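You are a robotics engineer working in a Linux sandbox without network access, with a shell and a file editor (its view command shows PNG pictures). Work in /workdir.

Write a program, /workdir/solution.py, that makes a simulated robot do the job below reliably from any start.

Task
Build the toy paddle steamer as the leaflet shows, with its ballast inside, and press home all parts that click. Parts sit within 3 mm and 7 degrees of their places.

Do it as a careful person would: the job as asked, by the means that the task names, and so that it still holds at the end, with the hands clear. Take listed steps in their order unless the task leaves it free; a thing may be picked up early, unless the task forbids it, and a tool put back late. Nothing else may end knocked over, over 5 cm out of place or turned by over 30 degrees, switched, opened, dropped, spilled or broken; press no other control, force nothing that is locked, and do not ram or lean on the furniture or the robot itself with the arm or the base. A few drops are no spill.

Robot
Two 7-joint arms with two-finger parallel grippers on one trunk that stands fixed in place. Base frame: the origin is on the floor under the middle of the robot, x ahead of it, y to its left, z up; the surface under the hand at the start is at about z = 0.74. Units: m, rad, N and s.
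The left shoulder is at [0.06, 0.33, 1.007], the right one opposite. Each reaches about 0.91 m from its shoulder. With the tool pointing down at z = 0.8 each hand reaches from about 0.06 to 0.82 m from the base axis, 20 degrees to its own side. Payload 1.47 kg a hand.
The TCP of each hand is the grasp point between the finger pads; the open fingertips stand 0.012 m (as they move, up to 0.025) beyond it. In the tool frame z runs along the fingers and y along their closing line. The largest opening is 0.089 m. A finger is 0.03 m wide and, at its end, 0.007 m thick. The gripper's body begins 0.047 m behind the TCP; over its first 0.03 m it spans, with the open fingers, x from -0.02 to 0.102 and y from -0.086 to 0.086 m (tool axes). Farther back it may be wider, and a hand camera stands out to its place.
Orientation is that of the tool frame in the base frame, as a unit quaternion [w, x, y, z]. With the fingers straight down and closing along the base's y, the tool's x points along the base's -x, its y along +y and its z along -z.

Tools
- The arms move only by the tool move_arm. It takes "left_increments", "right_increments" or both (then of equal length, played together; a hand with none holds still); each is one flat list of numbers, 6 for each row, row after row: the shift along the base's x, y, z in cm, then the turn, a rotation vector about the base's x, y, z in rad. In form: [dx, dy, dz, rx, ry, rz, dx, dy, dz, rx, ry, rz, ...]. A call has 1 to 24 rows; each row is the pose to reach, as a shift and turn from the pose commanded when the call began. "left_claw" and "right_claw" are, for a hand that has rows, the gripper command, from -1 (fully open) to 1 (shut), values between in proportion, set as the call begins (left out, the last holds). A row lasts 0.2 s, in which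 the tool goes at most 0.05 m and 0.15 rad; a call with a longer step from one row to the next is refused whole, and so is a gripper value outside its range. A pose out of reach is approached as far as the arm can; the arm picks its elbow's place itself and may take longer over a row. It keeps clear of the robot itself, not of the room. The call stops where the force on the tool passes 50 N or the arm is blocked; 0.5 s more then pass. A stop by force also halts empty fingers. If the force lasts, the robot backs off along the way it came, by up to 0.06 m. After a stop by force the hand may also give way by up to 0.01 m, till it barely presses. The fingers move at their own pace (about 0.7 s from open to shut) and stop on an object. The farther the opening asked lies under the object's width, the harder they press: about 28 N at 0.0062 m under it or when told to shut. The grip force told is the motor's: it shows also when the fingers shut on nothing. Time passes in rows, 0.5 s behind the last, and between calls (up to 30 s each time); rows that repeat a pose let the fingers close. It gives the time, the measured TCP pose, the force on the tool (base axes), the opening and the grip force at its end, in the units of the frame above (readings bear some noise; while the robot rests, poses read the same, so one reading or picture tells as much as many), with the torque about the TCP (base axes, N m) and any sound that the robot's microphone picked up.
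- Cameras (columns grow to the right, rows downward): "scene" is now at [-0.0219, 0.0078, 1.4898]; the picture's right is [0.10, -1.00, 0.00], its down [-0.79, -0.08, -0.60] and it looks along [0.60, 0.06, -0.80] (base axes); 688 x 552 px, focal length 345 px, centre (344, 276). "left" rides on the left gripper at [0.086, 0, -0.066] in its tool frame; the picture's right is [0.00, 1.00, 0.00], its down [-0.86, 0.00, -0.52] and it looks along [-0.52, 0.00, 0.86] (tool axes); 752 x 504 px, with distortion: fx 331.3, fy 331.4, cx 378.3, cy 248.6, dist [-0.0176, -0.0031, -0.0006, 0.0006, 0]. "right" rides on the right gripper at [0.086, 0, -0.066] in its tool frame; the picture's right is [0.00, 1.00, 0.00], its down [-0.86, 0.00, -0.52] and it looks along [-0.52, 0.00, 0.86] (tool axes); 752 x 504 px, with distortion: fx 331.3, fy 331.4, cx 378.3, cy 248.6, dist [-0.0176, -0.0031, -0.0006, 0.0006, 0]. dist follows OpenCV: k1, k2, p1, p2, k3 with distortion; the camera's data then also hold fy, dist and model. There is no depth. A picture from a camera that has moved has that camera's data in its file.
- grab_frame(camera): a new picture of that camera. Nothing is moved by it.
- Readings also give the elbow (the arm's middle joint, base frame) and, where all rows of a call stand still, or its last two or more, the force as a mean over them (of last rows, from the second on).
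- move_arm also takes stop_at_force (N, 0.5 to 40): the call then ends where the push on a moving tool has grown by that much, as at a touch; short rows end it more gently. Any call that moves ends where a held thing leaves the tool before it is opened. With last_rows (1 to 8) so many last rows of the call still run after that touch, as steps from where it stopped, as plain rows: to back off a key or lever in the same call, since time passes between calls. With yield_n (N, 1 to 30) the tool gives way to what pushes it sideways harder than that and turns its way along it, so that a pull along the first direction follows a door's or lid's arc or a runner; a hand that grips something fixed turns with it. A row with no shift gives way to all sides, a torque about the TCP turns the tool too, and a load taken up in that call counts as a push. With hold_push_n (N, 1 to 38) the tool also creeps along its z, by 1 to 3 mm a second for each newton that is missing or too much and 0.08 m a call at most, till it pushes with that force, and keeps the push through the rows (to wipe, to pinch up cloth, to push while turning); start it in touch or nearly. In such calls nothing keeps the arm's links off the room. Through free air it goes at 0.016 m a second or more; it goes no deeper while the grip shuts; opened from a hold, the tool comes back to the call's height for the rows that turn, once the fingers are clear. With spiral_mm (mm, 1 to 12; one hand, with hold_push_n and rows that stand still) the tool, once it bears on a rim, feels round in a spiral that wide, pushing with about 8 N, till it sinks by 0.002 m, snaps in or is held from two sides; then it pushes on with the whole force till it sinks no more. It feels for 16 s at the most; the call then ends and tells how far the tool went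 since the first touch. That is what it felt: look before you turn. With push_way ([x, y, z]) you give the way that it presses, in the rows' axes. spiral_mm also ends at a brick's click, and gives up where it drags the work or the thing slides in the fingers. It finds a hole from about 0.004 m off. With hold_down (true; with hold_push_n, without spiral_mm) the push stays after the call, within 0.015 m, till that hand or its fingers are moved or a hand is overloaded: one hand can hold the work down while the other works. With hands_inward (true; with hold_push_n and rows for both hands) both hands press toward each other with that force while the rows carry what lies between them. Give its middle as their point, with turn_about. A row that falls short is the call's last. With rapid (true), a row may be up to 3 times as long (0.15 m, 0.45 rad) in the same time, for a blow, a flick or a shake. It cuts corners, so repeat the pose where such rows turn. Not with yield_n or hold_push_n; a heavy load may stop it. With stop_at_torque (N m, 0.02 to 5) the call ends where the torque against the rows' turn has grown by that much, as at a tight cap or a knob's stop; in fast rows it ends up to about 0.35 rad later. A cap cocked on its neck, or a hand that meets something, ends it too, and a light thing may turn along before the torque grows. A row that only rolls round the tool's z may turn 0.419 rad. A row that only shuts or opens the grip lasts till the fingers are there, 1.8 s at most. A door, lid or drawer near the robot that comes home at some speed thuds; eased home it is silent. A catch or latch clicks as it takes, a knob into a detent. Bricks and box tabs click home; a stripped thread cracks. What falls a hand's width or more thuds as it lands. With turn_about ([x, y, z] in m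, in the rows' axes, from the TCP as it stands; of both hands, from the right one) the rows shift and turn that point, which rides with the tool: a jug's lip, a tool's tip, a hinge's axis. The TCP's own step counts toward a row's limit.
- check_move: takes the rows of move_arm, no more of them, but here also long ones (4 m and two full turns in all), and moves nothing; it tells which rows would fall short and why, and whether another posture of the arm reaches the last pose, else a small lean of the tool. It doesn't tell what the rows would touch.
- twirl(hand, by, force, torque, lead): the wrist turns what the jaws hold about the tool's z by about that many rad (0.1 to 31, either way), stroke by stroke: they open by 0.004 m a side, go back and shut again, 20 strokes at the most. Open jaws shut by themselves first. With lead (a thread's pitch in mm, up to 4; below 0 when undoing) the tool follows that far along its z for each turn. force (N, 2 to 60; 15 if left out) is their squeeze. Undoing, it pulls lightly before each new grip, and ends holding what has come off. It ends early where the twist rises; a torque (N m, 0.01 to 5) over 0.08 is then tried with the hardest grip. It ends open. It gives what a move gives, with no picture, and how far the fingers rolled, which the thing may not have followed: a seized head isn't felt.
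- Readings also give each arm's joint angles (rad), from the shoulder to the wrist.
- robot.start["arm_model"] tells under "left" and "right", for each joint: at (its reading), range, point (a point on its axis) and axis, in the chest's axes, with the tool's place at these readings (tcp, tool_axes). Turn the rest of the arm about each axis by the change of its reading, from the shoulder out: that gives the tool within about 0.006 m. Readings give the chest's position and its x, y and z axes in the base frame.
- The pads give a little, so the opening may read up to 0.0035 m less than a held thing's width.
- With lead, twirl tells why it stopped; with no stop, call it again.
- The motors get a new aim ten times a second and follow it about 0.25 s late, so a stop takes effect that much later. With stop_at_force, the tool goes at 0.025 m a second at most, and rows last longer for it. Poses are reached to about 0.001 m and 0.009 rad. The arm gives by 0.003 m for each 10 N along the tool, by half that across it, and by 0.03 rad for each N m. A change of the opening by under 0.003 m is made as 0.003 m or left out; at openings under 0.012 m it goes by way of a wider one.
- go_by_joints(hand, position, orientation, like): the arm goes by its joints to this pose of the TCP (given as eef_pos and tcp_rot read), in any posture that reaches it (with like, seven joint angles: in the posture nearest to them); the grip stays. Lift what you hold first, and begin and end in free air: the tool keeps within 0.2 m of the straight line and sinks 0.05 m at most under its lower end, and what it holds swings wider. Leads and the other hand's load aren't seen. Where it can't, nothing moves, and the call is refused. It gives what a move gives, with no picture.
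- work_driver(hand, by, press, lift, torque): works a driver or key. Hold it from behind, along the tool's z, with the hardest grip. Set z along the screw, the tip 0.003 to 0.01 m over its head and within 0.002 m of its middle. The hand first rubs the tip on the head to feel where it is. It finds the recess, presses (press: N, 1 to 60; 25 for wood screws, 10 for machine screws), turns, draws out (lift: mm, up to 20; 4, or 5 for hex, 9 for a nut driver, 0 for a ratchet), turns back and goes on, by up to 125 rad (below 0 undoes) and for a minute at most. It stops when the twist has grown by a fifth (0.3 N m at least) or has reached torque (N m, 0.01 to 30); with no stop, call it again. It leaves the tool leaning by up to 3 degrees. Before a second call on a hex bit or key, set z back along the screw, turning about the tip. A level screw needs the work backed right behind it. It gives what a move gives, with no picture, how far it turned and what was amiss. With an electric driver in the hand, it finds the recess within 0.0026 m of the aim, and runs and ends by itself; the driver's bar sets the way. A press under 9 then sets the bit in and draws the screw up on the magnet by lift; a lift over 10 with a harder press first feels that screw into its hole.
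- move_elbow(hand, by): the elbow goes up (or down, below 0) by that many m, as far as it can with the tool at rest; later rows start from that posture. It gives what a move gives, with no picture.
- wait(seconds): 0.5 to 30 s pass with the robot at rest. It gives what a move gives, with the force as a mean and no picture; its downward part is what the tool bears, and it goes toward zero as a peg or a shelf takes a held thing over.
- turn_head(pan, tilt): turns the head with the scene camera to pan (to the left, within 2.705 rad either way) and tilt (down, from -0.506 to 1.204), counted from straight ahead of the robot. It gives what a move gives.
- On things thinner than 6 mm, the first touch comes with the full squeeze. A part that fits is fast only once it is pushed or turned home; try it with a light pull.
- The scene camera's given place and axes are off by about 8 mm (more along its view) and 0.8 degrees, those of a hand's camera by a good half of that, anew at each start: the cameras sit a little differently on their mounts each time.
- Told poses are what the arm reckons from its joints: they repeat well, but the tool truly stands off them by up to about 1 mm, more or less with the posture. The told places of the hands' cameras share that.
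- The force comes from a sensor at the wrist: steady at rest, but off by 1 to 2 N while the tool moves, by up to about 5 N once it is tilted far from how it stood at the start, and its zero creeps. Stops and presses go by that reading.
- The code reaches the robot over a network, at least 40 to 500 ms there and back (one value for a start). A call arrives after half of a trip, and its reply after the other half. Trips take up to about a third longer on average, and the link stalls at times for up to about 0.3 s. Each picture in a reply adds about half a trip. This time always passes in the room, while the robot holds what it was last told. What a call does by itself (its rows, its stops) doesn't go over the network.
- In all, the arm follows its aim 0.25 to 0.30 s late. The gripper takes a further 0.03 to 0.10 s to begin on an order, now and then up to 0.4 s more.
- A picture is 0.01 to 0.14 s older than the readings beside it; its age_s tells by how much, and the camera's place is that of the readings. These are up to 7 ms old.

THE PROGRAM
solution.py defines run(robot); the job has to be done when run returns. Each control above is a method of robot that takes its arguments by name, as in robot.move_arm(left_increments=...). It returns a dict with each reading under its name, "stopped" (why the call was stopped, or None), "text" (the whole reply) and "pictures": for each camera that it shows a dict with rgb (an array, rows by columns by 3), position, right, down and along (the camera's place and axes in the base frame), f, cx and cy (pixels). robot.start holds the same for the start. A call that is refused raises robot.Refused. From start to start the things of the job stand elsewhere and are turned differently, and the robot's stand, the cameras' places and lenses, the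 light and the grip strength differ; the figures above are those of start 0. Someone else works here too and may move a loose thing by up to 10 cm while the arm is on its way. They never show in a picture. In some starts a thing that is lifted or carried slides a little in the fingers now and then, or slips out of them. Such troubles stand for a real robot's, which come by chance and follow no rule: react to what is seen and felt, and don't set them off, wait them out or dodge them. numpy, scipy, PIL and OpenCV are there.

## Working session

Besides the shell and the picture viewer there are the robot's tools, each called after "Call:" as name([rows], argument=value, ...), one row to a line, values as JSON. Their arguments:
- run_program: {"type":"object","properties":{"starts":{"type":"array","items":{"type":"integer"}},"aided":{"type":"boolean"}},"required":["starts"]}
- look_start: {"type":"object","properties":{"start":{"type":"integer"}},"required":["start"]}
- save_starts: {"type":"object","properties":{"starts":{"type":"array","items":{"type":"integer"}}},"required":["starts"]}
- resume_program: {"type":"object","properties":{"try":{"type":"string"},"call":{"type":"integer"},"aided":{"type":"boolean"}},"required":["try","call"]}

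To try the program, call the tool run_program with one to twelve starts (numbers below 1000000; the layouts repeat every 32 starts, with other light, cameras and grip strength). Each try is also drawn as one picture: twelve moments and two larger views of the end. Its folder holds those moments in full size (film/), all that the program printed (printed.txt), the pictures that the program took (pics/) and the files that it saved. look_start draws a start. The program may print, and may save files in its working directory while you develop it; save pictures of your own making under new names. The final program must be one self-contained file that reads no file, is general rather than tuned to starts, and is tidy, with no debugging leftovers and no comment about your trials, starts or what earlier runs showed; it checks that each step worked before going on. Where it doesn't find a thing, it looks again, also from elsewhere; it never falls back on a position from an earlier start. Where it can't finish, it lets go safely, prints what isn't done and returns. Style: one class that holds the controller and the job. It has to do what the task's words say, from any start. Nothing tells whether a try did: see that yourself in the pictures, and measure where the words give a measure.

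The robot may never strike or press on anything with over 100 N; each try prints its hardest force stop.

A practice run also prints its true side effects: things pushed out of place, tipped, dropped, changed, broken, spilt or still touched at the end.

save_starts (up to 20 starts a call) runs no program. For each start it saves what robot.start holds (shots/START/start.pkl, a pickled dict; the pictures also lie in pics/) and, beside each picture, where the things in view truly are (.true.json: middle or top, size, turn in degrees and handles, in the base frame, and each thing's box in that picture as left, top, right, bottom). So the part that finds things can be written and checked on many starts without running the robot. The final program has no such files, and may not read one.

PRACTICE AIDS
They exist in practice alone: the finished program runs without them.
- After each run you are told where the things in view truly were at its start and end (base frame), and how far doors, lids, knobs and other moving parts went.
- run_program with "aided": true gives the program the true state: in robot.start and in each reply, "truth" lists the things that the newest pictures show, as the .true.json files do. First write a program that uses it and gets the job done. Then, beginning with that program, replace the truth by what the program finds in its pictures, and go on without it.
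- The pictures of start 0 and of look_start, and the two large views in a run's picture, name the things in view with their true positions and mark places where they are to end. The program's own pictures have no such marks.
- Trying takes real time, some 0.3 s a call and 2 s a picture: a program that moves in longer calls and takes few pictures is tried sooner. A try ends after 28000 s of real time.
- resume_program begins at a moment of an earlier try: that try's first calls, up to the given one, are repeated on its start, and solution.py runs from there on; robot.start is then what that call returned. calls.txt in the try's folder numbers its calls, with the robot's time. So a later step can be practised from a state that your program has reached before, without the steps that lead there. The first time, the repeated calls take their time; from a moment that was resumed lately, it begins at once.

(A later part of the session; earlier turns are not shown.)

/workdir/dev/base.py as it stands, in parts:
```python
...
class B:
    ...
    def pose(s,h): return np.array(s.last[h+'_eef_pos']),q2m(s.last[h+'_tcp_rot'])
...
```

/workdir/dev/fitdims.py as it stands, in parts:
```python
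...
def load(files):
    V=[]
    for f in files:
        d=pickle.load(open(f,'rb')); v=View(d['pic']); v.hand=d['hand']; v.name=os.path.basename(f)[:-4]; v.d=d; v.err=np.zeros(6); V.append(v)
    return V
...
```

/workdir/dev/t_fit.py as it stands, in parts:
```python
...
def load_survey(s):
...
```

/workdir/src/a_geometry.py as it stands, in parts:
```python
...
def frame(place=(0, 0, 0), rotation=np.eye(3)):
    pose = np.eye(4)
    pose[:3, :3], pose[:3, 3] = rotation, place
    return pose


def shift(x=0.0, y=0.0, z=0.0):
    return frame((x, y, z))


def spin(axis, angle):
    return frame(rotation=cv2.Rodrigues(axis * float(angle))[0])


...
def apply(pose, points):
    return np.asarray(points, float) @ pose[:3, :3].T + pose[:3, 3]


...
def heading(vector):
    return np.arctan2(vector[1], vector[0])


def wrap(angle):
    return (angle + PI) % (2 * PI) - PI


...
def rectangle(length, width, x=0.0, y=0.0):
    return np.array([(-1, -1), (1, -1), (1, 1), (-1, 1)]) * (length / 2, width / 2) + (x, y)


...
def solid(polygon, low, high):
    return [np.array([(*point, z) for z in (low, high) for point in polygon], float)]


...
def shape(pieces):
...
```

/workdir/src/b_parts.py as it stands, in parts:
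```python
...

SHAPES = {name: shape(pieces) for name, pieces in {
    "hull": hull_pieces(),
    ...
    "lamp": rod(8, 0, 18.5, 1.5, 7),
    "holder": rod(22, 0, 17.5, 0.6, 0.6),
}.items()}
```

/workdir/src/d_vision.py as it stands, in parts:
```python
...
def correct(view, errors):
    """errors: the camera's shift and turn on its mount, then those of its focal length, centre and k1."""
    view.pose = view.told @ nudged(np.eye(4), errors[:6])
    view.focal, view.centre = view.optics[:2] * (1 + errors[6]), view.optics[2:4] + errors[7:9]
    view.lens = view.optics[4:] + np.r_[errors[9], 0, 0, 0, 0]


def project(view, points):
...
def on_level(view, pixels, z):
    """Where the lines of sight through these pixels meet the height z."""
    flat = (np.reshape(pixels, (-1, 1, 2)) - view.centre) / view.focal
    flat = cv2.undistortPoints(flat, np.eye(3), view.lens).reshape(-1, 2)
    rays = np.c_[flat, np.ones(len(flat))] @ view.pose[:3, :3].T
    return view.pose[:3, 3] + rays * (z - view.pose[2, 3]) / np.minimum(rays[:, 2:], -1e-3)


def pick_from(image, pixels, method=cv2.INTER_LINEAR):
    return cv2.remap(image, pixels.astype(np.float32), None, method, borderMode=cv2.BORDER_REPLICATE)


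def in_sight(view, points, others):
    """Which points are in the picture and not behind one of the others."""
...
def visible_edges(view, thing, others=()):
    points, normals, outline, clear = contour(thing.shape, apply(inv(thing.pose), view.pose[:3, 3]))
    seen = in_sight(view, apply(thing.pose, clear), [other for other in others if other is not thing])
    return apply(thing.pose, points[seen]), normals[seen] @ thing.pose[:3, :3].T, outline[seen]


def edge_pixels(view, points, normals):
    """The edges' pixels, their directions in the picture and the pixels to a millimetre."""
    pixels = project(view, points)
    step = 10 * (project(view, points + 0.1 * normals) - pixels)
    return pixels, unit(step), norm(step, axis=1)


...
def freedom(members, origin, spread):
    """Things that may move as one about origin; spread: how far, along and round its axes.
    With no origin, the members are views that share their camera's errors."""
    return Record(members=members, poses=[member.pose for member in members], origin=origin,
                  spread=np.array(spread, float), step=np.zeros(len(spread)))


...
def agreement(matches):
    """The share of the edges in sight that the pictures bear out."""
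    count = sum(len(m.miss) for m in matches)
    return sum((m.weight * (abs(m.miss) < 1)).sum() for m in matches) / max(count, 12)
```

```bash
cd /workdir && cat > dev/t_col.py <<'EOF'
__name__='x'; exec(open('/workdir/dev/t_fit.py').read())
np.set_printoptions(suppress=True,linewidth=200)
def sil(v,t):
    m=np.zeros(v.image.shape[:2],np.uint8)
    for s in t.shape.solids:
        X=apply(t.pose,s)
        if (apply(inv(v.pose),X)[:,2]<10).any(): continue
        cv2.fillConvexPoly(m,cv2.convexHull((project(v,X)*16).astype(np.int32)),1,shift=4)
    return m
D={}
for s in (1,2,3,5,7,8,9,12,14,15):
    V,TH,T=load_survey(s); P,E=pickle.load(open(f'dev/fit{s}.pkl','rb'))
    for t,p in zip(TH,P): t.pose=p[1]
    mast=[t for t in TH if t.kind=='mast'][0]
    TH.append(Record(kind='holder',shape=SHAPES['holder'],pose=shift(*mast.pose[:2,3],740)))
    for v in V:
        correct(v,E[v.hand=='right'])
        S=[sil(v,t) for t in TH]; F=cv2.dilate(sil(v,v.screens[0]),np.ones((15,15))); al=sum(S)
        yy,xx=np.mgrid[:504:4,:752:4]; X=on_level(v,np.c_[xx.ravel(),yy.ravel()].astype(float),740)
        ok=(X[:,0]>360)&(X[:,0]<760)&(abs(X[:,1])<450)&(F[::4,::4].ravel()==0)
        wood=np.median(v.image[::4,::4].reshape(-1,3)[ok],0)
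        if v.name[-1] in'0': print(s,v.name,wood.round())
        D.setdefault('table',[]).append((s,wood,v.image[::4,::4].reshape(-1,3)[ok&(al[::4,::4].ravel()==0)]))
        for t,m in zip(TH,S):
            k=(cv2.erode(m,np.ones((3,3)))>0)&(F==0)&(al==1)
            if k.sum()>30: D.setdefault(t.kind,[]).append((s,wood,v.image[k]))
pickle.dump(D,open('/tmp/col.pkl','wb'))
import matplotlib
EOF
python dev/t_col.py 2>&1 | tail -24
```

```text
1 left0 [177. 129.  67.]
1 right0 [174. 125.  64.]
2 left0 [188. 129.  63.]
2 right0 [206. 141.  71.]
3 left0 [213. 158.  87.]
3 right0 [207. 148.  78.]
5 left0 [209. 157.  92.]
5 right0 [187. 141.  80.]
7 left0 [188. 138.  77.]
7 right0 [183. 141.  83.]
8 left0 [190. 136.  75.]
8 right0 [184. 127.  69.]
9 left0 [214. 155.  83.]
9 right0 [194. 142.  76.]
12 left0 [159. 114.  64.]
12 right0 [200. 140.  78.]
14 left0 [185. 127.  62.]
14 right0 [179. 129.  66.]
15 left0 [180. 131.  80.]
15 right0 [163. 115.  68.]
Traceback (most recent call last):
  File "/workdir/dev/t_col.py", line 28, in <module>
    import matplotlib
ModuleNotFoundError: No module named 'matplotlib'
```

```bash
cd /workdir && sed -i '$d' dev/t_col.py && cat > dev/t_col2.py <<'EOF'
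import pickle,numpy as np,cv2
np.set_printoptions(suppress=True,linewidth=200)
D=pickle.load(open('/tmp/col.pkl','rb'))
for k,L in D.items():
    H=[];med=[]
    for s,w,c in L:
        n=(c/w*np.array([190,135,72.])/255).astype(np.float32)
        h=cv2.cvtColor(n[None],cv2.COLOR_RGB2HSV)[0]; h[:,0]=(h[:,0]+60)%360-60
        H.append(h[np.random.randint(len(h),size=400)]); med.append(np.median(h,0))
    H=np.vstack(H); med=np.array(med)
    p=(1,10,50,90,99)
    print(f'{k:10s}','H',np.percentile(H[:,0],p).round(),'S',np.percentile(H[:,1],p).round(2),'V',np.percentile(H[:,2],p).round(2),' med',med.min(0).round(2),med.max(0).round(2))
EOF
python dev/t_col2.py
```

```text
table      H [25. 29. 32. 35. 38.] S [0.24 0.5  0.62 0.69 0.77] V [0.27 0.61 0.75 0.82 0.88]  med [30.91  0.59  0.73] [34.39  0.64  0.77]
hull       H [ 0.  2.  5. 10. 15.] S [0.49 0.76 0.91 0.98 0.99] V [0.2  0.36 0.58 0.76 0.86]  med [3.4  0.59 0.41] [10.99  0.97  0.7 ]
ballast    H [  2.  27.  31.  46. 242.] S [0.01 0.08 0.23 0.77 0.85] V [0.31 0.4  0.62 0.94 1.14]  med [15.77  0.02  0.44] [240.2    0.65   1.11]
wheel      H [30. 36. 43. 48. 52.] S [0.64 0.76 0.93 0.99 1.  ] V [0.25 0.42 0.72 0.88 0.97]  med [36.25  0.75  0.48] [47.61  0.98  0.89]
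band       H [ 3. 16. 25. 34. 49.] S [0.1  0.23 0.58 0.9  0.97] V [0.01 0.03 0.12 0.24 0.38]  med [20.01  0.15  0.06] [35.96  0.81  0.27]
ring       H [112. 154. 166. 173. 176.] S [0.32 0.46 0.63 0.73 0.83] V [0.14 0.31 0.56 0.66 0.73]  med [153.61   0.46   0.45] [174.57   0.74   0.65]
deck       H [33. 39. 44. 49. 55.] S [0.3  0.35 0.43 0.62 0.82] V [0.25 0.64 0.88 0.95 1.  ]  med [34.14  0.31  0.26] [53.9   0.77  0.99]
cabin      H [-6. 28. 32. 39. 53.] S [0.03 0.13 0.31 0.5  0.6 ] V [0.19 0.35 0.61 0.88 0.98]  med [19.68  0.08  0.39] [41.08  0.5   0.85]
sun deck   H [ 38. 207. 214. 218. 228.] S [0.11 0.3  0.52 0.73 0.93] V [0.11 0.37 0.62 0.78 0.87]  med [204.43   0.2    0.51] [219.1    0.76   0.84]
wheelhouse H [ 43.  66.  94. 110. 118.] S [0.35 0.5  0.75 0.91 0.97] V [0.02 0.09 0.27 0.61 0.71]  med [73.24  0.51  0.15] [104.98   0.89   0.59]
roof       H [ 4.  5.  6. 10. 16.] S [0.52 0.66 0.8  0.86 0.96] V [0.34 0.61 0.79 0.85 0.9 ]  med [4.54 0.52 0.7 ] [12.36  0.86  0.9 ]
funnel     H [10. 20. 27. 32. 34.] S [0.63 0.75 0.88 0.96 1.  ] V [0.23 0.51 0.84 0.94 0.98]  med [21.17  0.78  0.5 ] [32.39  0.96  0.94]
barrel     H [12. 20. 23. 25. 28.] S [0.46 0.58 0.74 0.92 0.98] V [0.09 0.2  0.39 0.56 0.65]  med [19.33  0.58  0.18] [24.86  0.92  0.54]
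mast       H [ 22.  29.  36.  55. 133.] S [0.02 0.06 0.15 0.28 0.45] V [0.57 0.73 0.86 0.93 0.98]  med [26.03  0.05  0.68] [60.95  0.35  0.94]
holder     H [28. 30. 36. 41. 43.] S [0.43 0.49 0.56 0.74 0.85] V [0.3  0.42 0.7  0.81 0.84]  med [30.15  0.46  0.45] [40.98  0.73  0.82]
```

```bash
cd /workdir
python - <<'EOF'
import pickle,json
d=pickle.load(open('shots/0/start.pkl','rb'))
print(d.keys())
for h in('left','right'):
    m=d['arm_model'][h]
    print(h)
    for k,v in m.items():
        if isinstance(v,list) and isinstance(v[0],dict):
            for j in v: print('  ',j)
        else: print('  ',k,v)
print({k:v for k,v in d['arm_model'].items() if k not in('left','right')})
EOF
cat runs/006_start1/printed.txt | head -20; cat runs/006_start15/printed.txt | head; cat runs/006_start14/printed.txt | head; head -c 1500 runs/006_start1/calls.txt
```

```text
dict_keys(['stopped', 'text', 'clock', 'left_eef_pos', 'left_tcp_rot', 'left_force', 'left_ft_torque', 'left_opening', 'left_gripper_force', 'left_joint angles', 'left_elbow', 'right_eef_pos', 'right_tcp_rot', 'right_force', 'right_ft_torque', 'right_opening', 'right_gripper_force', 'right_joint angles', 'right_elbow', 'chest position', 'chest axes', 'head pan, tilt', 'pictures', 'arm_model'])
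left
   at [0.66881, -0.35133, -0.27122, 2.1478, -0.09477, 1.33413, -2.70596]
   range [[-3.05433, 3.05433], [-2.02458, 2.05949], [-3.05433, 3.05433], [-0.05236, 3.15905], [-3.05433, 3.05433], [-1.65806, 3.10669], [-3.05433, 3.05433]]
   point [[0.06, 0.33, 0.0], [0.06, 0.33, 0.0], [-0.0191, 0.3925, 0.2751], [0.0269, 0.3741, 0.2925], [0.3482, 0.2326, 0.2872], [0.3482, 0.2326, 0.2872], [0.4171, 0.2005, 0.1903]]
   axis [[0.0, 0.0, -1.0], [0.6201, 0.7846, 0.0], [0.27, -0.2134, -0.9389], [0.4, 0.9119, -0.0922], [-0.8813, 0.4103, 0.2344], [0.422, 0.9066, -0.0002], [0.0, 0.0003, 1.0]]
   slides [False, False, False, False, False, False, False]
   tcp [0.4171, 0.2005, 0.0405]
   tool_axes [[-1.0, 0.0, 0.0], [0.0, 1.0, -0.0003], [0.0, -0.0003, -1.0]]
right
   at [0.74403, -0.14242, -0.23702, 2.00538, -0.03508, 1.27444, -2.62131]
   range [[-3.05433, 3.05433], [-2.02458, 2.05949], [-3.05433, 3.05433], [-0.05236, 3.15905], [-3.05433, 3.05433], [-1.65806, 3.10669], [-3.05433, 3.05433]]
   point [[0.06, -0.33, 0.0], [0.06, -0.33, 0.0], [0.0294, -0.3582, 0.29], [0.0749, -0.333, 0.2973], [0.3803, -0.1615, 0.2714], [0.3803, -0.1615, 0.2714], [0.4463, -0.1238, 0.1745]]
   axis [[0.0, 0.0, 1.0], [-0.6773, 0.7357, 0.0], [-0.1044, -0.0961, 0.9899], [-0.4873, 0.8726, 0.0333], [0.8303, 0.4748, -0.2917], [-0.4965, 0.868, -0.0003], [0.0004, -0.0001, -1.0]]
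   slides [False, False, False, False, False, False, False]
   tcp [0.4463, -0.1238, 0.0247]
   tool_axes [[-1.0, 0.0007, -0.0004], [0.0007, 1.0, -0.0001], [0.0004, -0.0001, -1.0]]
{}
stopped stopped in row 9 (right hand): the arm was blocked; the commanded pose is now the measured one
short right [ 0.25 -0.52  1.03] 0.0724 0.14 [0.965, -1.36, -0.799, 2.375, -0.84, 1.89, -1.546]
short right [ 0.62 -0.25  0.96] 0.1693 2.166 [-2.388, -1.703, 0.86, 1.834, 1.496, 2.412, 3.063]
Traceback (most recent call last):
  File "solution.py", line 51, in run
    b.go(h,[x,sd*y,z],sd*D(yaw),D(tilt)); b.snap(h,f'{h}{i}')
    ~~~~^^^^^^^^^^^^^^^^^^^^^^^^^^^^^^^^
  File "solution.py", line 31, in go
stopped stopped in row 8 (right hand): the arm was blocked; the commanded pose is now the measured one
short right [ 0.25 -0.52  1.03] 0.1391 0.364 [-2.356, 0.948, 2.396, 2.4, -0.592, 1.538, -2.15]
1 3.3 s move_arm
2 4.6 s move_arm
3 4.8 s grab_frame
4 6.9 s move_arm
5 7.1 s grab_frame
6 11.5 s move_arm
7 11.7 s grab_frame
8 14.9 s move_arm
9 15.0 s grab_frame
10 19.9 s move_arm
11 21.3 s move_arm
12 21.5 s grab_frame
13 24.1 s move_arm
14 25.0 s move_arm
15 28.8 s move_arm
16 29.0 s grab_frame
17 32.0 s move_arm
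18 32.1 s grab_frame
19 36.5 s move_arm
20 36.8 s grab_frame
21 40.1 s move_arm
22 40.2 s grab_frame
23 45.8 s move_arm
24 47.1 s move_arm
25 47.3 s grab_frame
26 49.8 s move_arm
27 50.0 s grab_frame
```

```bash
cd /workdir && python - <<'EOF'
import pickle,cv2,numpy as np
ims=[pickle.load(open(f'runs/006_start{s}/scene.pkl','rb'))['pic']['rgb'][:,:,::-1] for s in (1,2,3,7,8,14)]
cv2.imwrite('/tmp/m.png',np.vstack([np.hstack([i[40:420] for i in ims[k:k+2]]) for k in (0,2,4)]))
EOF
```

```text
(no output)
```

View /tmp/m.png

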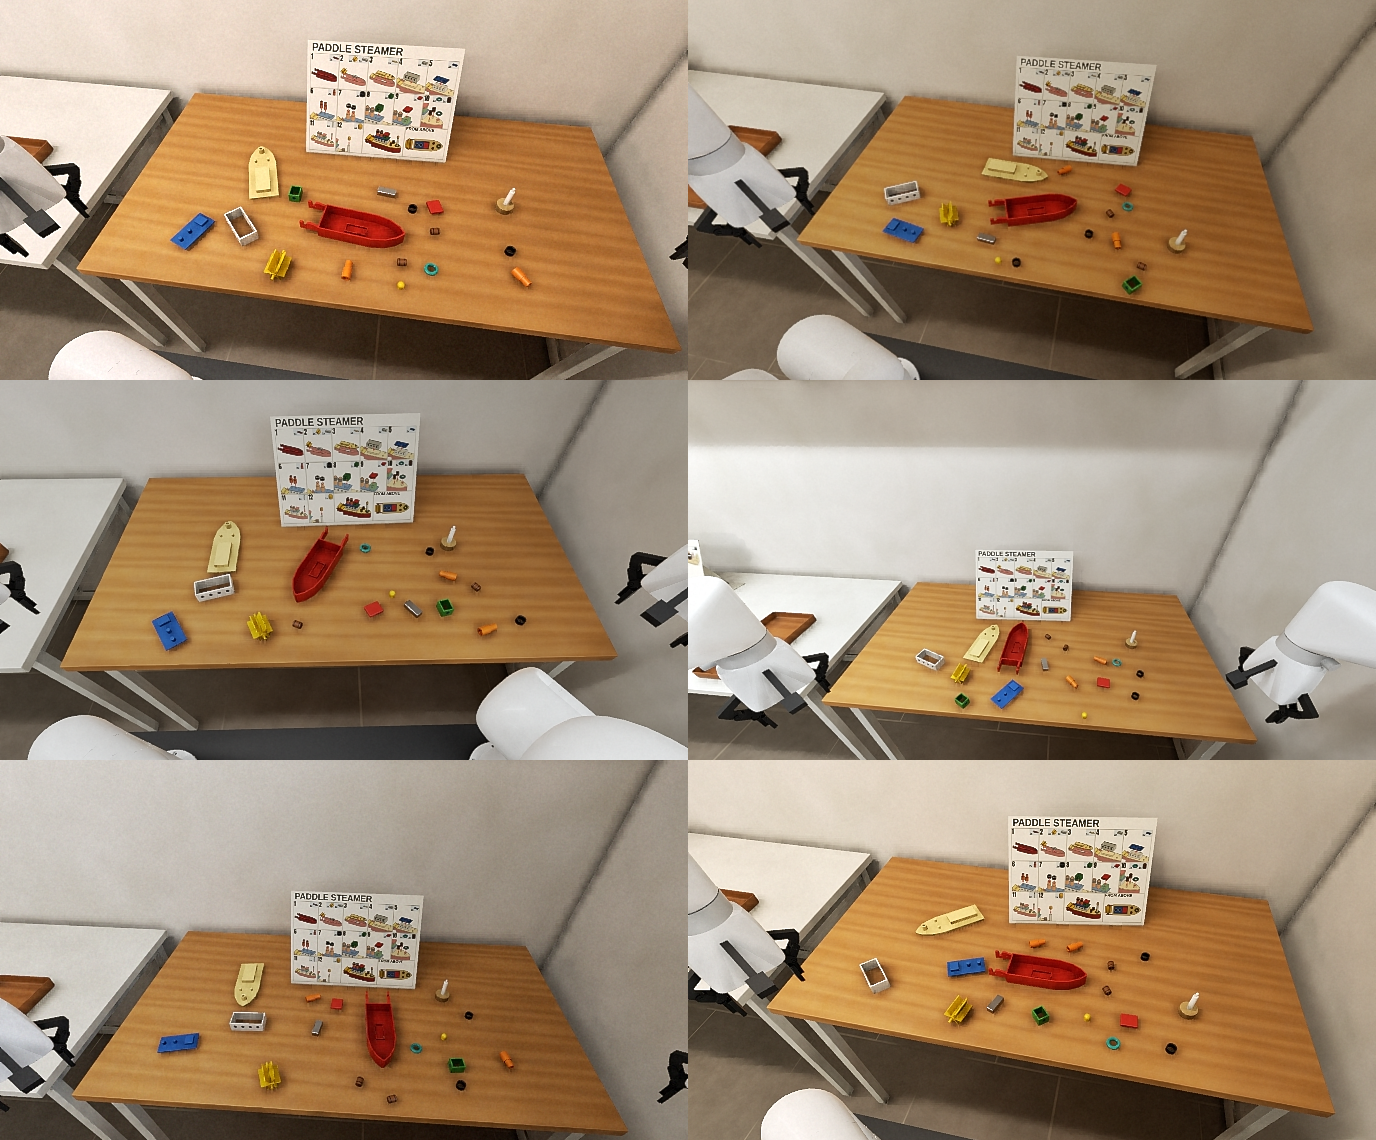

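```bash
cd /workdir
cat > src/e_finding.py <<'EOF'


# ---------------------------------------------------------------- finding things

TABLE = 740.0
WOOD = np.array([190, 135, 72])
# Ranges of hue (degrees), saturation and value, once the picture is balanced on the table's wood.
TINTS = {
    "wood": ((24, 39), (0.42, 0.8), (0.4, 1.1)),
    "red": ((-12, 14), (0.48, 1), (0.25, 2)),
    "orange": ((14, 34), (0.79, 1), (0.62, 2)),
    "brown": ((13, 27), (0.52, 1), (0.17, 0.56)),
    "yellow": ((38, 60), (0.72, 1), (0.35, 2)),
    "cream": ((39, 64), (0.24, 0.6), (0.68, 2)),
    "green": ((62, 135), (0.4, 1), (0.06, 2)),
    "teal": ((140, 190), (0.33, 1), (0.25, 2)),
    "blue": ((195, 235), (0.2, 1), (0.25, 2)),
    "pale": ((-60, 300), (0, 0.38), (0.35, 2)),
    "black": ((-60, 300), (0, 1), (0, 0.24)),
}
UPRIGHT, LYING, ON_SIDE, OVERTURNED = np.eye(4), spin(EY, PI / 2), spin(EX, PI / 2), spin(EX, PI)
ROUND = 24


def sort(count, tint, folds, rests, lift=0.0):
    """A kind of part: how many there are, their colour, their symmetry about z and how they may rest."""
    return Record(count=count, tint=tint, folds=folds, rests=rests, lift=lift)


# In the order of the search: where two kinds share a colour, the larger comes first.
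KINDS = {
    "hull": sort(1, "red", 1, [UPRIGHT]),
    "deck": sort(1, "cream", 1, [UPRIGHT]),
    "sun deck": sort(1, "blue", 1, [UPRIGHT]),
    "wheel": sort(1, "yellow", 2, [UPRIGHT]),
    "cabin": sort(1, "pale", 2, [UPRIGHT]),
    "wheelhouse": sort(1, "green", 2, [UPRIGHT]),
    "roof": sort(1, "red", 2, [UPRIGHT]),
    "ring": sort(1, "teal", ROUND, [UPRIGHT]),
    "lamp": sort(1, "yellow", ROUND, [UPRIGHT]),
    "funnel": sort(2, "orange", ROUND, [LYING]),
    "mast": sort(1, "pale", ROUND, [UPRIGHT], lift=4),
    "ballast": sort(1, "pale", 2, [UPRIGHT]),
    "band": sort(2, "black", ROUND, [UPRIGHT]),
    "barrel": sort(2, "brown", ROUND, [LYING]),
}
CELL = 2.0
CORNER = np.array([260.0, -640.0])
GRID = np.mgrid[0:370, 0:640].transpose(1, 2, 0) * CELL + CORNER


def new_thing(kind, pose):
    return Record(kind=kind, shape=SHAPES[kind], pose=pose)


def middle_of(thing):
    return apply(thing.pose, thing.shape.middle)


def resting(kind, rest, level=TABLE):
    """The pose of a part that rests this way up, with its middle over the origin."""
    pose = rest @ shift(*-SHAPES[kind].middle)
    return shift(z=level - apply(pose, SHAPES[kind].corners)[:, 2].min()) @ pose


def hsv(image):
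    colours = cv2.cvtColor((image / 255).astype(np.float32), cv2.COLOR_RGB2HSV)
    colours[..., 0] = (colours[..., 0] + 60) % 360 - 60
    return colours


def tinted(view, tint):
    """The pixels of this colour, as ones."""
    def within(colours, ranges):
        return cv2.inRange(colours, *np.array(ranges, float).T) > 0

    if not hasattr(view, "colours"):
        wood = view.image[within(hsv(view.image), TINTS["wood"])]
        view.colours = hsv(view.image * (WOOD / np.median(wood, 0) if len(wood) > 5000 else 1))
    return within(view.colours, TINTS[tint]).astype(np.float32)


def silhouette(view, things):
    mask = np.zeros(view.image.shape[:2], np.uint8)
    for thing in things:
        for corners in thing.shape.solids:
            corners = apply(thing.pose, corners)
            if apply(inv(view.pose), corners)[:, 2].min() > 5:
                cv2.fillConvexPoly(mask, cv2.convexHull((16 * project(view, corners)).astype(np.int32)), 1, shift=4)
    return mask


def colour_map(views, tint, level, known=()):
    """For each cell of the grid at this height, the share of the views that show the colour there."""
    points = np.c_[GRID.reshape(-1, 2), np.full(GRID[..., 0].size, level)]
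    votes, voters = np.zeros((2, *GRID.shape[:2]), np.float32)
    for view in views:
        free = 1.0 - (cv2.dilate(silhouette(view, view.screens), np.ones((21, 21)))
                      | cv2.dilate(silhouette(view, known), np.ones((7, 7)))).astype(np.float32)
        free[[0, -1]], free[:, [0, -1]] = 0, 0
        pixels = project(view, points).reshape(GRID.shape)
        depth = ((points - view.pose[:3, 3]) @ view.pose[:3, 2]).reshape(votes.shape)
        weight = pick_from(free, pixels) * (depth > 25) * (300 / np.maximum(depth, 150)) ** 3
        votes += weight * pick_from(tinted(view, tint), pixels)
        voters += weight
    return votes / (voters + 0.05)


def patches(shares, size, count):
    """The places where patches of about this size stand out best, with how well they do."""
    inner = max(3, int(size / CELL) | 1)
    contrast = cv2.blur(shares, (inner, inner)) - cv2.blur(shares, (3 * inner, 3 * inner))
    for _ in range(count):
        cell = np.unravel_index(contrast.argmax(), contrast.shape)
        if contrast[cell] > 0.06:
            yield GRID[cell], contrast[cell]
        contrast[norm(GRID - GRID[cell], axis=2) < size] = 0


def edge_field(view, tint, blur):
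    """How strongly, and which way, edges run near this colour: as the cosine and sine of twice their angle."""
    gx, gy = (cv2.Sobel(view.image, -1, *order, scale=1 / 8) for order in ((1, 0), (0, 1)))
    xx, yy, xy = (gx * gx).sum(2), (gy * gy).sum(2), (gx * gy).sum(2)
    near = np.minimum(5 * cv2.blur(tinted(view, tint), (9, 9)), 1)
    return cv2.GaussianBlur(np.dstack([xx - yy, 2 * xy]) * (near / (xx + yy + 100))[..., None], (0, 0), blur)


def rough_poses(kind, rest, place, views, known):
    """The likeliest few poses of a part that rests near this place."""
    spacing = max(0.06 * SHAPES[kind].extent, 1.3)
    shifts = np.mgrid[-8:9, -8:9, 0:1].reshape(3, -1).T * spacing
    folds = KINDS[kind].folds if abs(rest[2, 2]) > 0.9 else 1
    yaws = np.arange(0, 2 * PI / folds - 0.01, PI / 18) if folds < ROUND else [0]
    poses = [shift(*place) @ spin(EZ, yaw) @ rest for yaw in yaws]
    scores = np.zeros((len(poses), len(shifts)))
    for view in views:
        field = edge_field(view, KINDS[kind].tint, 0.8 * spacing * view.focal[0] / norm(view.pose[:3, 3] - poses[0][:3, 3]))
        for score, pose in zip(scores, poses):
            points, normals, _ = visible_edges(view, new_thing(kind, pose), known)
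            if len(points) > 4:
                stride = len(points) // 100 + 1
                points, normals = points[::stride], normals[::stride]
                u, v = edge_pixels(view, points, normals)[1].T
                pixels = project(view, (points + shifts[:, None]).reshape(-1, 3)).reshape(len(shifts), -1, 2)
                score += stride * (pick_from(field, pixels) * np.c_[u * u - v * v, 2 * u * v]).sum((1, 2))
    best = scores.max(1)
    peaks = [i for i in np.argsort(-best) if best[i] >= max(best[i - 1], best[(i + 1) % len(best)])]
    return [shift(*shifts[scores[i].argmax()]) @ poses[i] for i in peaks[:4] if best[i] > 0.5 * best.max()]


def nearest_views(views, point, count):
    """The views that show the point best."""
    def remoteness(view):
        local = apply(inv(view.pose), point)
        return norm(local) * (1 + (local[0] ** 2 + local[1] ** 2) / local[2] ** 2)

    return sorted((view for view in views if in_sight(view, point[None], ())[0]), key=remoteness)[:count]


def colour_share(thing, views, known=()):
    """How much of the thing's silhouette has its colour."""
    masks = [silhouette(view, [thing]) > silhouette(view, [*view.screens, *known]) for view in views]
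    return (sum(tinted(view, KINDS[thing.kind].tint)[mask].sum() for view, mask in zip(views, masks))
            / max(sum(mask.sum() for mask in masks), 30))


def on_table(thing, slack=10.0, rise=0.3):
    return freedom([thing], frame(middle_of(thing)), (slack, slack, rise, 0.001, 0.001, 0.3))


def locate(kind, rest, place, views, known):
    """The part that fits best near this place, with a score of how well it does; None if nothing fits."""
    found = []
    views = nearest_views(views, np.r_[place, TABLE + 10], 3)
    for pose in rough_poses(kind, rest, place, views[:2], known) if views else []:
        thing = new_thing(kind, pose)
        wide = max(0.1 * thing.shape.extent, 4)
        matches = fit(views, [on_table(thing, rise=2)], known, (wide, wide, (wide + 4) / 2, 4, 3, 2, 1.5))
        thing.score = agreement(matches) * min(1, 0.3 + 2 * colour_share(thing, views, known))
        found.append(thing)
    return max(found, key=lambda thing: thing.score, default=None)


def find(kind, views, known, count=1):
    """Up to count parts of this kind, other than the known ones."""
    found = []
    for rest in KINDS[kind].rests:
        rest = resting(kind, rest, TABLE + KINDS[kind].lift)
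        span = np.ptp(apply(rest, SHAPES[kind].corners), axis=0)
        shares = colour_map(views, KINDS[kind].tint, apply(rest, SHAPES[kind].middle)[2], known)
        for place, _ in patches(shares, np.sqrt(span[0] * span[1]), count + 2):
            found.append(locate(kind, rest, place, views, known))
    chosen = []
    for thing in sorted(filter(None, found), key=lambda thing: -thing.score):
        if thing.score > 0.0 and all(norm(middle_of(thing) - middle_of(other)) > 15 for other in chosen):
            chosen.append(thing)
    return chosen


def find_leaflet(views):
    """The leaflet, from the line where the table's wood ends at its foot."""
    wood = colour_map(views, "wood", TABLE)
    local = np.mgrid[-170:171:2, -560:561:2].transpose(1, 2, 0)
    best, pose = -np.inf, None
    for yaw in rad(np.arange(-24, 25, 1.5)):
        turned = shift(800, 0, TABLE) @ spin(EZ, yaw)
        cells = (local @ turned[:2, :2].T + turned[:2, 3] - CORNER) / CELL
        strips = cv2.blur(pick_from(wood, cells[..., ::-1]), (210, 6))
        drop = strips[:-6] - strips[6:]
        i, j = np.unravel_index(drop.argmax(), drop.shape)
        if drop[i, j] > best:
            best, pose = drop[i, j], turned @ shift(*local[i + 3, j])
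    return new_thing("leaflet", pose), best
EOF
python - <<'EOF'
s=open('/workdir/src/b_parts.py').read()
s=s.replace('''SHAPES = {name''','''def leaflet_pieces():
    """The leaning sheet, as steps that enclose it with some room at the sides."""
    return sum((solid(rectangle(10, 450, x + 5), 0, 1.6 * (x + 10)) for x in range(0, 160, 10)), [])


SHAPES = {name''').replace('''    "holder": rod(22, 0, 17.5, 0.6, 0.6),
''','''    "holder": rod(22, 0, 17.5, 0.6, 0.6),
    "leaflet": leaflet_pieces(),
''')
open('/workdir/src/b_parts.py','w').write(s)
EOF
cat > dev/t_find.py <<'EOF'
__name__='x'; exec(open('/workdir/dev/t_fit.py').read())
np.set_printoptions(suppress=True,linewidth=200)
for s in map(int,sys.argv[1:]):
    V,TH,T=load_survey(s); P,E=pickle.load(open(f'dev/fit{s}.pkl','rb'))
    for v in V: correct(v,E[v.hand=='right'])
    t0=time.time(); L,b=find_leaflet(V); known=[L]; out=[]
    for k,K in KINDS.items():
        F=find(k,V,known); txt=[]
        for t in F:
            c=[u for u in TH if u.kind==k]
            if c:
                u=min(c,key=lambda u:norm(middle_of(u)-middle_of(t))); ax=2 if k in('funnel','barrel') else 0
                e=norm(middle_of(u)-middle_of(t)); a=abs(wrap((heading(u.pose[:3,ax])-heading(t.pose[:3,ax]))*(K.folds if K.folds<24 else 1)))
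                txt.append(f'{t.score:.2f}'+(f'({e:.1f},{np.degrees(a):.0f})' if e<20 else ''))
            else: txt.append(f'{t.score:.2f}')
        out.append(k+' '+' '.join(txt)); known+=F[:K.count]
        if k=='mast': known.append(new_thing('holder',shift(*F[0].pose[:2,3],TABLE)))
    print(s,round(time.time()-t0),'leaflet',L.pose[:2,3].round(),np.degrees(heading(L.pose[:3,0])).round(1),round(b,2)); print('   '+'; '.join(out))
EOF
export OMP_NUM_THREADS=1 OPENBLAS_NUM_THREADS=1; (python dev/t_find.py 1 2 3 5 7 > /tmp/a.txt 2>&1 & python dev/t_find.py 8 9 12 14 15 > /tmp/b.txt 2>&1; wait); cat /tmp/a.txt /tmp/b.txt
```

```text
1 10 leaflet [813.  38.] 1.5 0.86
   hull 0.89(1.0,0) 0.20; deck 0.91(0.6,0) 0.34; sun deck 0.78(1.6,0) 0.30; wheel 0.82(0.5,1); cabin 0.21 0.19 0.16; wheelhouse 0.84(1.3,1) 0.18; roof 0.82(0.5,0); ring 0.77(0.4,85); lamp 0.88; funnel 0.90(0.6,0) 0.86(0.5,0) 0.19; mast 0.81(0.7,58); ballast 0.79(0.7,0) 0.28 0.17; band 0.82(0.6,174) 0.77(0.7,19) 0.17; barrel 0.77(0.5,0) 0.77(0.5,1) 0.31
2 11 leaflet [848.  31.] 3.0 0.85
   hull 0.88(0.8,0) 0.24 0.19; deck 0.78(1.2,0) 0.23; sun deck 0.67(1.0,0) 0.20; wheel 0.69(0.6,1); cabin 0.18 0.14 0.12; wheelhouse 0.86(1.4,0) 0.17; roof 0.79(1.1,0); ring 0.71(1.2,88); lamp 0.74; funnel 0.83(0.9,0) 0.72(0.7,0); mast 0.81(1.3,125) 0.18; ballast 0.77(1.1,0) 0.52 0.06; band 0.80(0.3,124) 0.78(1.3,173) 0.10; barrel 0.92(1.3,180) 0.84(0.9,1) 0.53
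3 10 leaflet [801. -48.] 1.5 0.85
   hull 0.84(1.7,0) 0.20 0.18; deck 0.83(1.9,0) 0.49; sun deck 0.75(1.4,0); wheel 0.82(1.7,1); cabin 0.26 0.16 0.13; wheelhouse 0.88(1.6,0); roof 0.84(2.1,1); ring 0.70(2.3,175); lamp 0.93; funnel 0.88(1.8,0) 0.83(2.2,0) 0.18; mast 0.38 0.17 0.10; ballast 0.79(1.9,1) 0.26 0.25; band 0.89(2.1,47) 0.88(2.3,128) 0.17; barrel 0.35 0.29 0.17
5 10 leaflet [822.   0.] 0.0 0.91
   hull 0.87(0.8,0) 0.25 0.18; deck 0.77(0.5,0) 0.13; sun deck 0.70(1.2,1); wheel 0.80(1.1,0); cabin 0.19 0.12 0.11; wheelhouse 0.80(1.0,1) 0.13; roof 0.77(0.9,1); ring 0.83(1.8,7); lamp 0.98; funnel 0.90(1.0,0) 0.88(1.5,0) 0.38; mast 0.13 0.01; ballast 0.82(1.3,0) 0.42 0.26; band 0.88(1.5,46) 0.82(0.9,136) 0.10; barrel 0.78(0.8,0) 0.29 0.07
7 10 leaflet [896. 147.] 3.0 0.86
   hull 0.87(0.7,0) 0.22 0.03; deck 0.88(1.4,0) 0.23; sun deck 0.77(0.7,0); wheel 0.83(0.5,0); cabin 0.17 0.15 0.14; wheelhouse 0.82(1.0,1) 0.15; roof 0.83(1.4,0); ring 0.76(1.8,88); lamp 0.93; funnel 0.78(0.9,0) 0.74(1.4,1) 0.18; mast 0.73(1.1,102) 0.16; ballast 0.81(1.2,1) 0.40 0.29; band 0.76(1.3,120) 0.74(1.6,130) 0.08; barrel 0.80(1.4,179) 0.30 0.20
8 12 leaflet [826.  24.] 0.0 0.88
   hull 0.85(1.8,0) 0.17 0.13; deck 0.51 0.10; sun deck 0.78(1.1,0) 0.32; wheel 0.70(1.4,0) 0.03; cabin 0.19 0.17 0.12; wheelhouse 0.85(2.4,1) 0.13; roof 0.75(5.7,178); ring 0.90(1.9,95); lamp 0.95; funnel 0.79(2.3,0) 0.59(2.4,0); mast 0.75(3.9,73) 0.05; ballast 0.65(1.4,1) 0.42 0.23; band 0.83(2.1,96) 0.74(3.5,20) 0.08; barrel 0.90(1.9,2) 0.89(1.7,0) 0.08
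9 11 leaflet [826. -26.] 0.0 0.88
   hull 0.89(1.0,1) 0.25 0.16; deck 0.86(2.1,0) 0.16; sun deck 0.76(1.3,0) 0.34; wheel 0.76(1.2,0) 0.02; cabin 0.16 0.11 0.09; wheelhouse 0.83(1.0,1); roof 0.91(0.5,0); ring 0.67(0.8,15); lamp 0.91; funnel 0.84(0.3,0) 0.79(1.4,0); mast 0.14; ballast 0.72(1.8,0) 0.33 0.26; band 0.84(1.1,178) 0.78(0.7,169) 0.20; barrel 0.86(0.7,1) 0.77(1.3,1) 0.34
12 10 leaflet [918. -28.] 9.0 0.84
   hull 0.87(0.5,0) 0.23 0.17; deck 0.73(1.3,0) 0.26; sun deck 0.77(1.4,0); wheel 0.76(1.2,0) 0.02; cabin 0.17 0.13 0.12; wheelhouse 0.84(0.8,1) 0.21; roof 0.80(1.3,1); ring 0.73(1.2,76); lamp 0.85; funnel 0.87(0.9,0) 0.81(1.2,0) 0.26; mast 0.06; ballast 0.72(0.1,0) 0.23 0.02; band 0.82(0.7,27) 0.79(0.4,141) 0.09; barrel 0.84(0.6,0) 0.74(0.6,0) 0.13
14 10 leaflet [856.  61.] 10.5 0.84
   hull 0.90(1.1,0) 0.34; deck 0.68(1.8,0) 0.20; sun deck 0.80(1.5,0) 0.38; wheel 0.75(1.6,0); cabin 0.16 0.14 0.08; wheelhouse 0.74(1.1,0) 0.15; roof 0.88(0.8,1); ring 0.65(1.2,167); lamp 0.78; funnel 0.70(1.3,0) 0.66(2.9,0) 0.18; mast 0.16 0.14; ballast 0.74(1.0,1) 0.42; band 0.78(1.5,170) 0.74(1.0,166) 0.10; barrel 0.86(1.2,179) 0.81(1.0,180) 0.44
15 9 leaflet [785. -81.] -10.5 0.86
   hull 0.88(0.6,0) 0.29 0.23; deck 0.93(0.2,0) 0.21; sun deck 0.77(0.4,0) 0.34; wheel 0.76(0.7,0) 0.03; cabin 0.32 0.30 0.12; wheelhouse 0.83(0.2,1); roof 0.83(0.2,1); ring 0.74(0.8,172); lamp 0.94; funnel 0.86(0.5,0) 0.83(0.8,0); mast 0.07; ballast 0.77(0.8,1) 0.43 0.36; band 0.86(0.9,59) 0.83(0.8,159) 0.26; barrel 0.86(0.7,1) 0.80(1.0,180) 0.14
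```

```bash
cd /workdir && cat > dev/t_map.py <<'EOF'
__name__='x'; exec(open('/workdir/dev/t_fit.py').read())
rows=[]
for s in map(int,sys.argv[1:]):
    V,TH,T=load_survey(s); P,E=pickle.load(open(f'dev/fit{s}.pkl','rb'))
    for v in V: correct(v,E[v.hand=='right'])
    r=[]
    for tint,z,kn in(('wood',740,[]),('pale',755,[]),('brown',749,[t for t in TH if t.kind!='barrel'])):
        m=colour_map(V,tint,z,kn); r.append(m[::-1,::-1])
    rows.append(np.hstack(r))
cv2.imwrite('/tmp/m.png',np.vstack(rows)*255)
EOF
python dev/t_map.py 3 5 8
```

```text
[ WARN:0@2.107] global loadsave.cpp:1063 imwrite_ Unsupported depth image for selected encoder is fallbacked to CV_8U.
```

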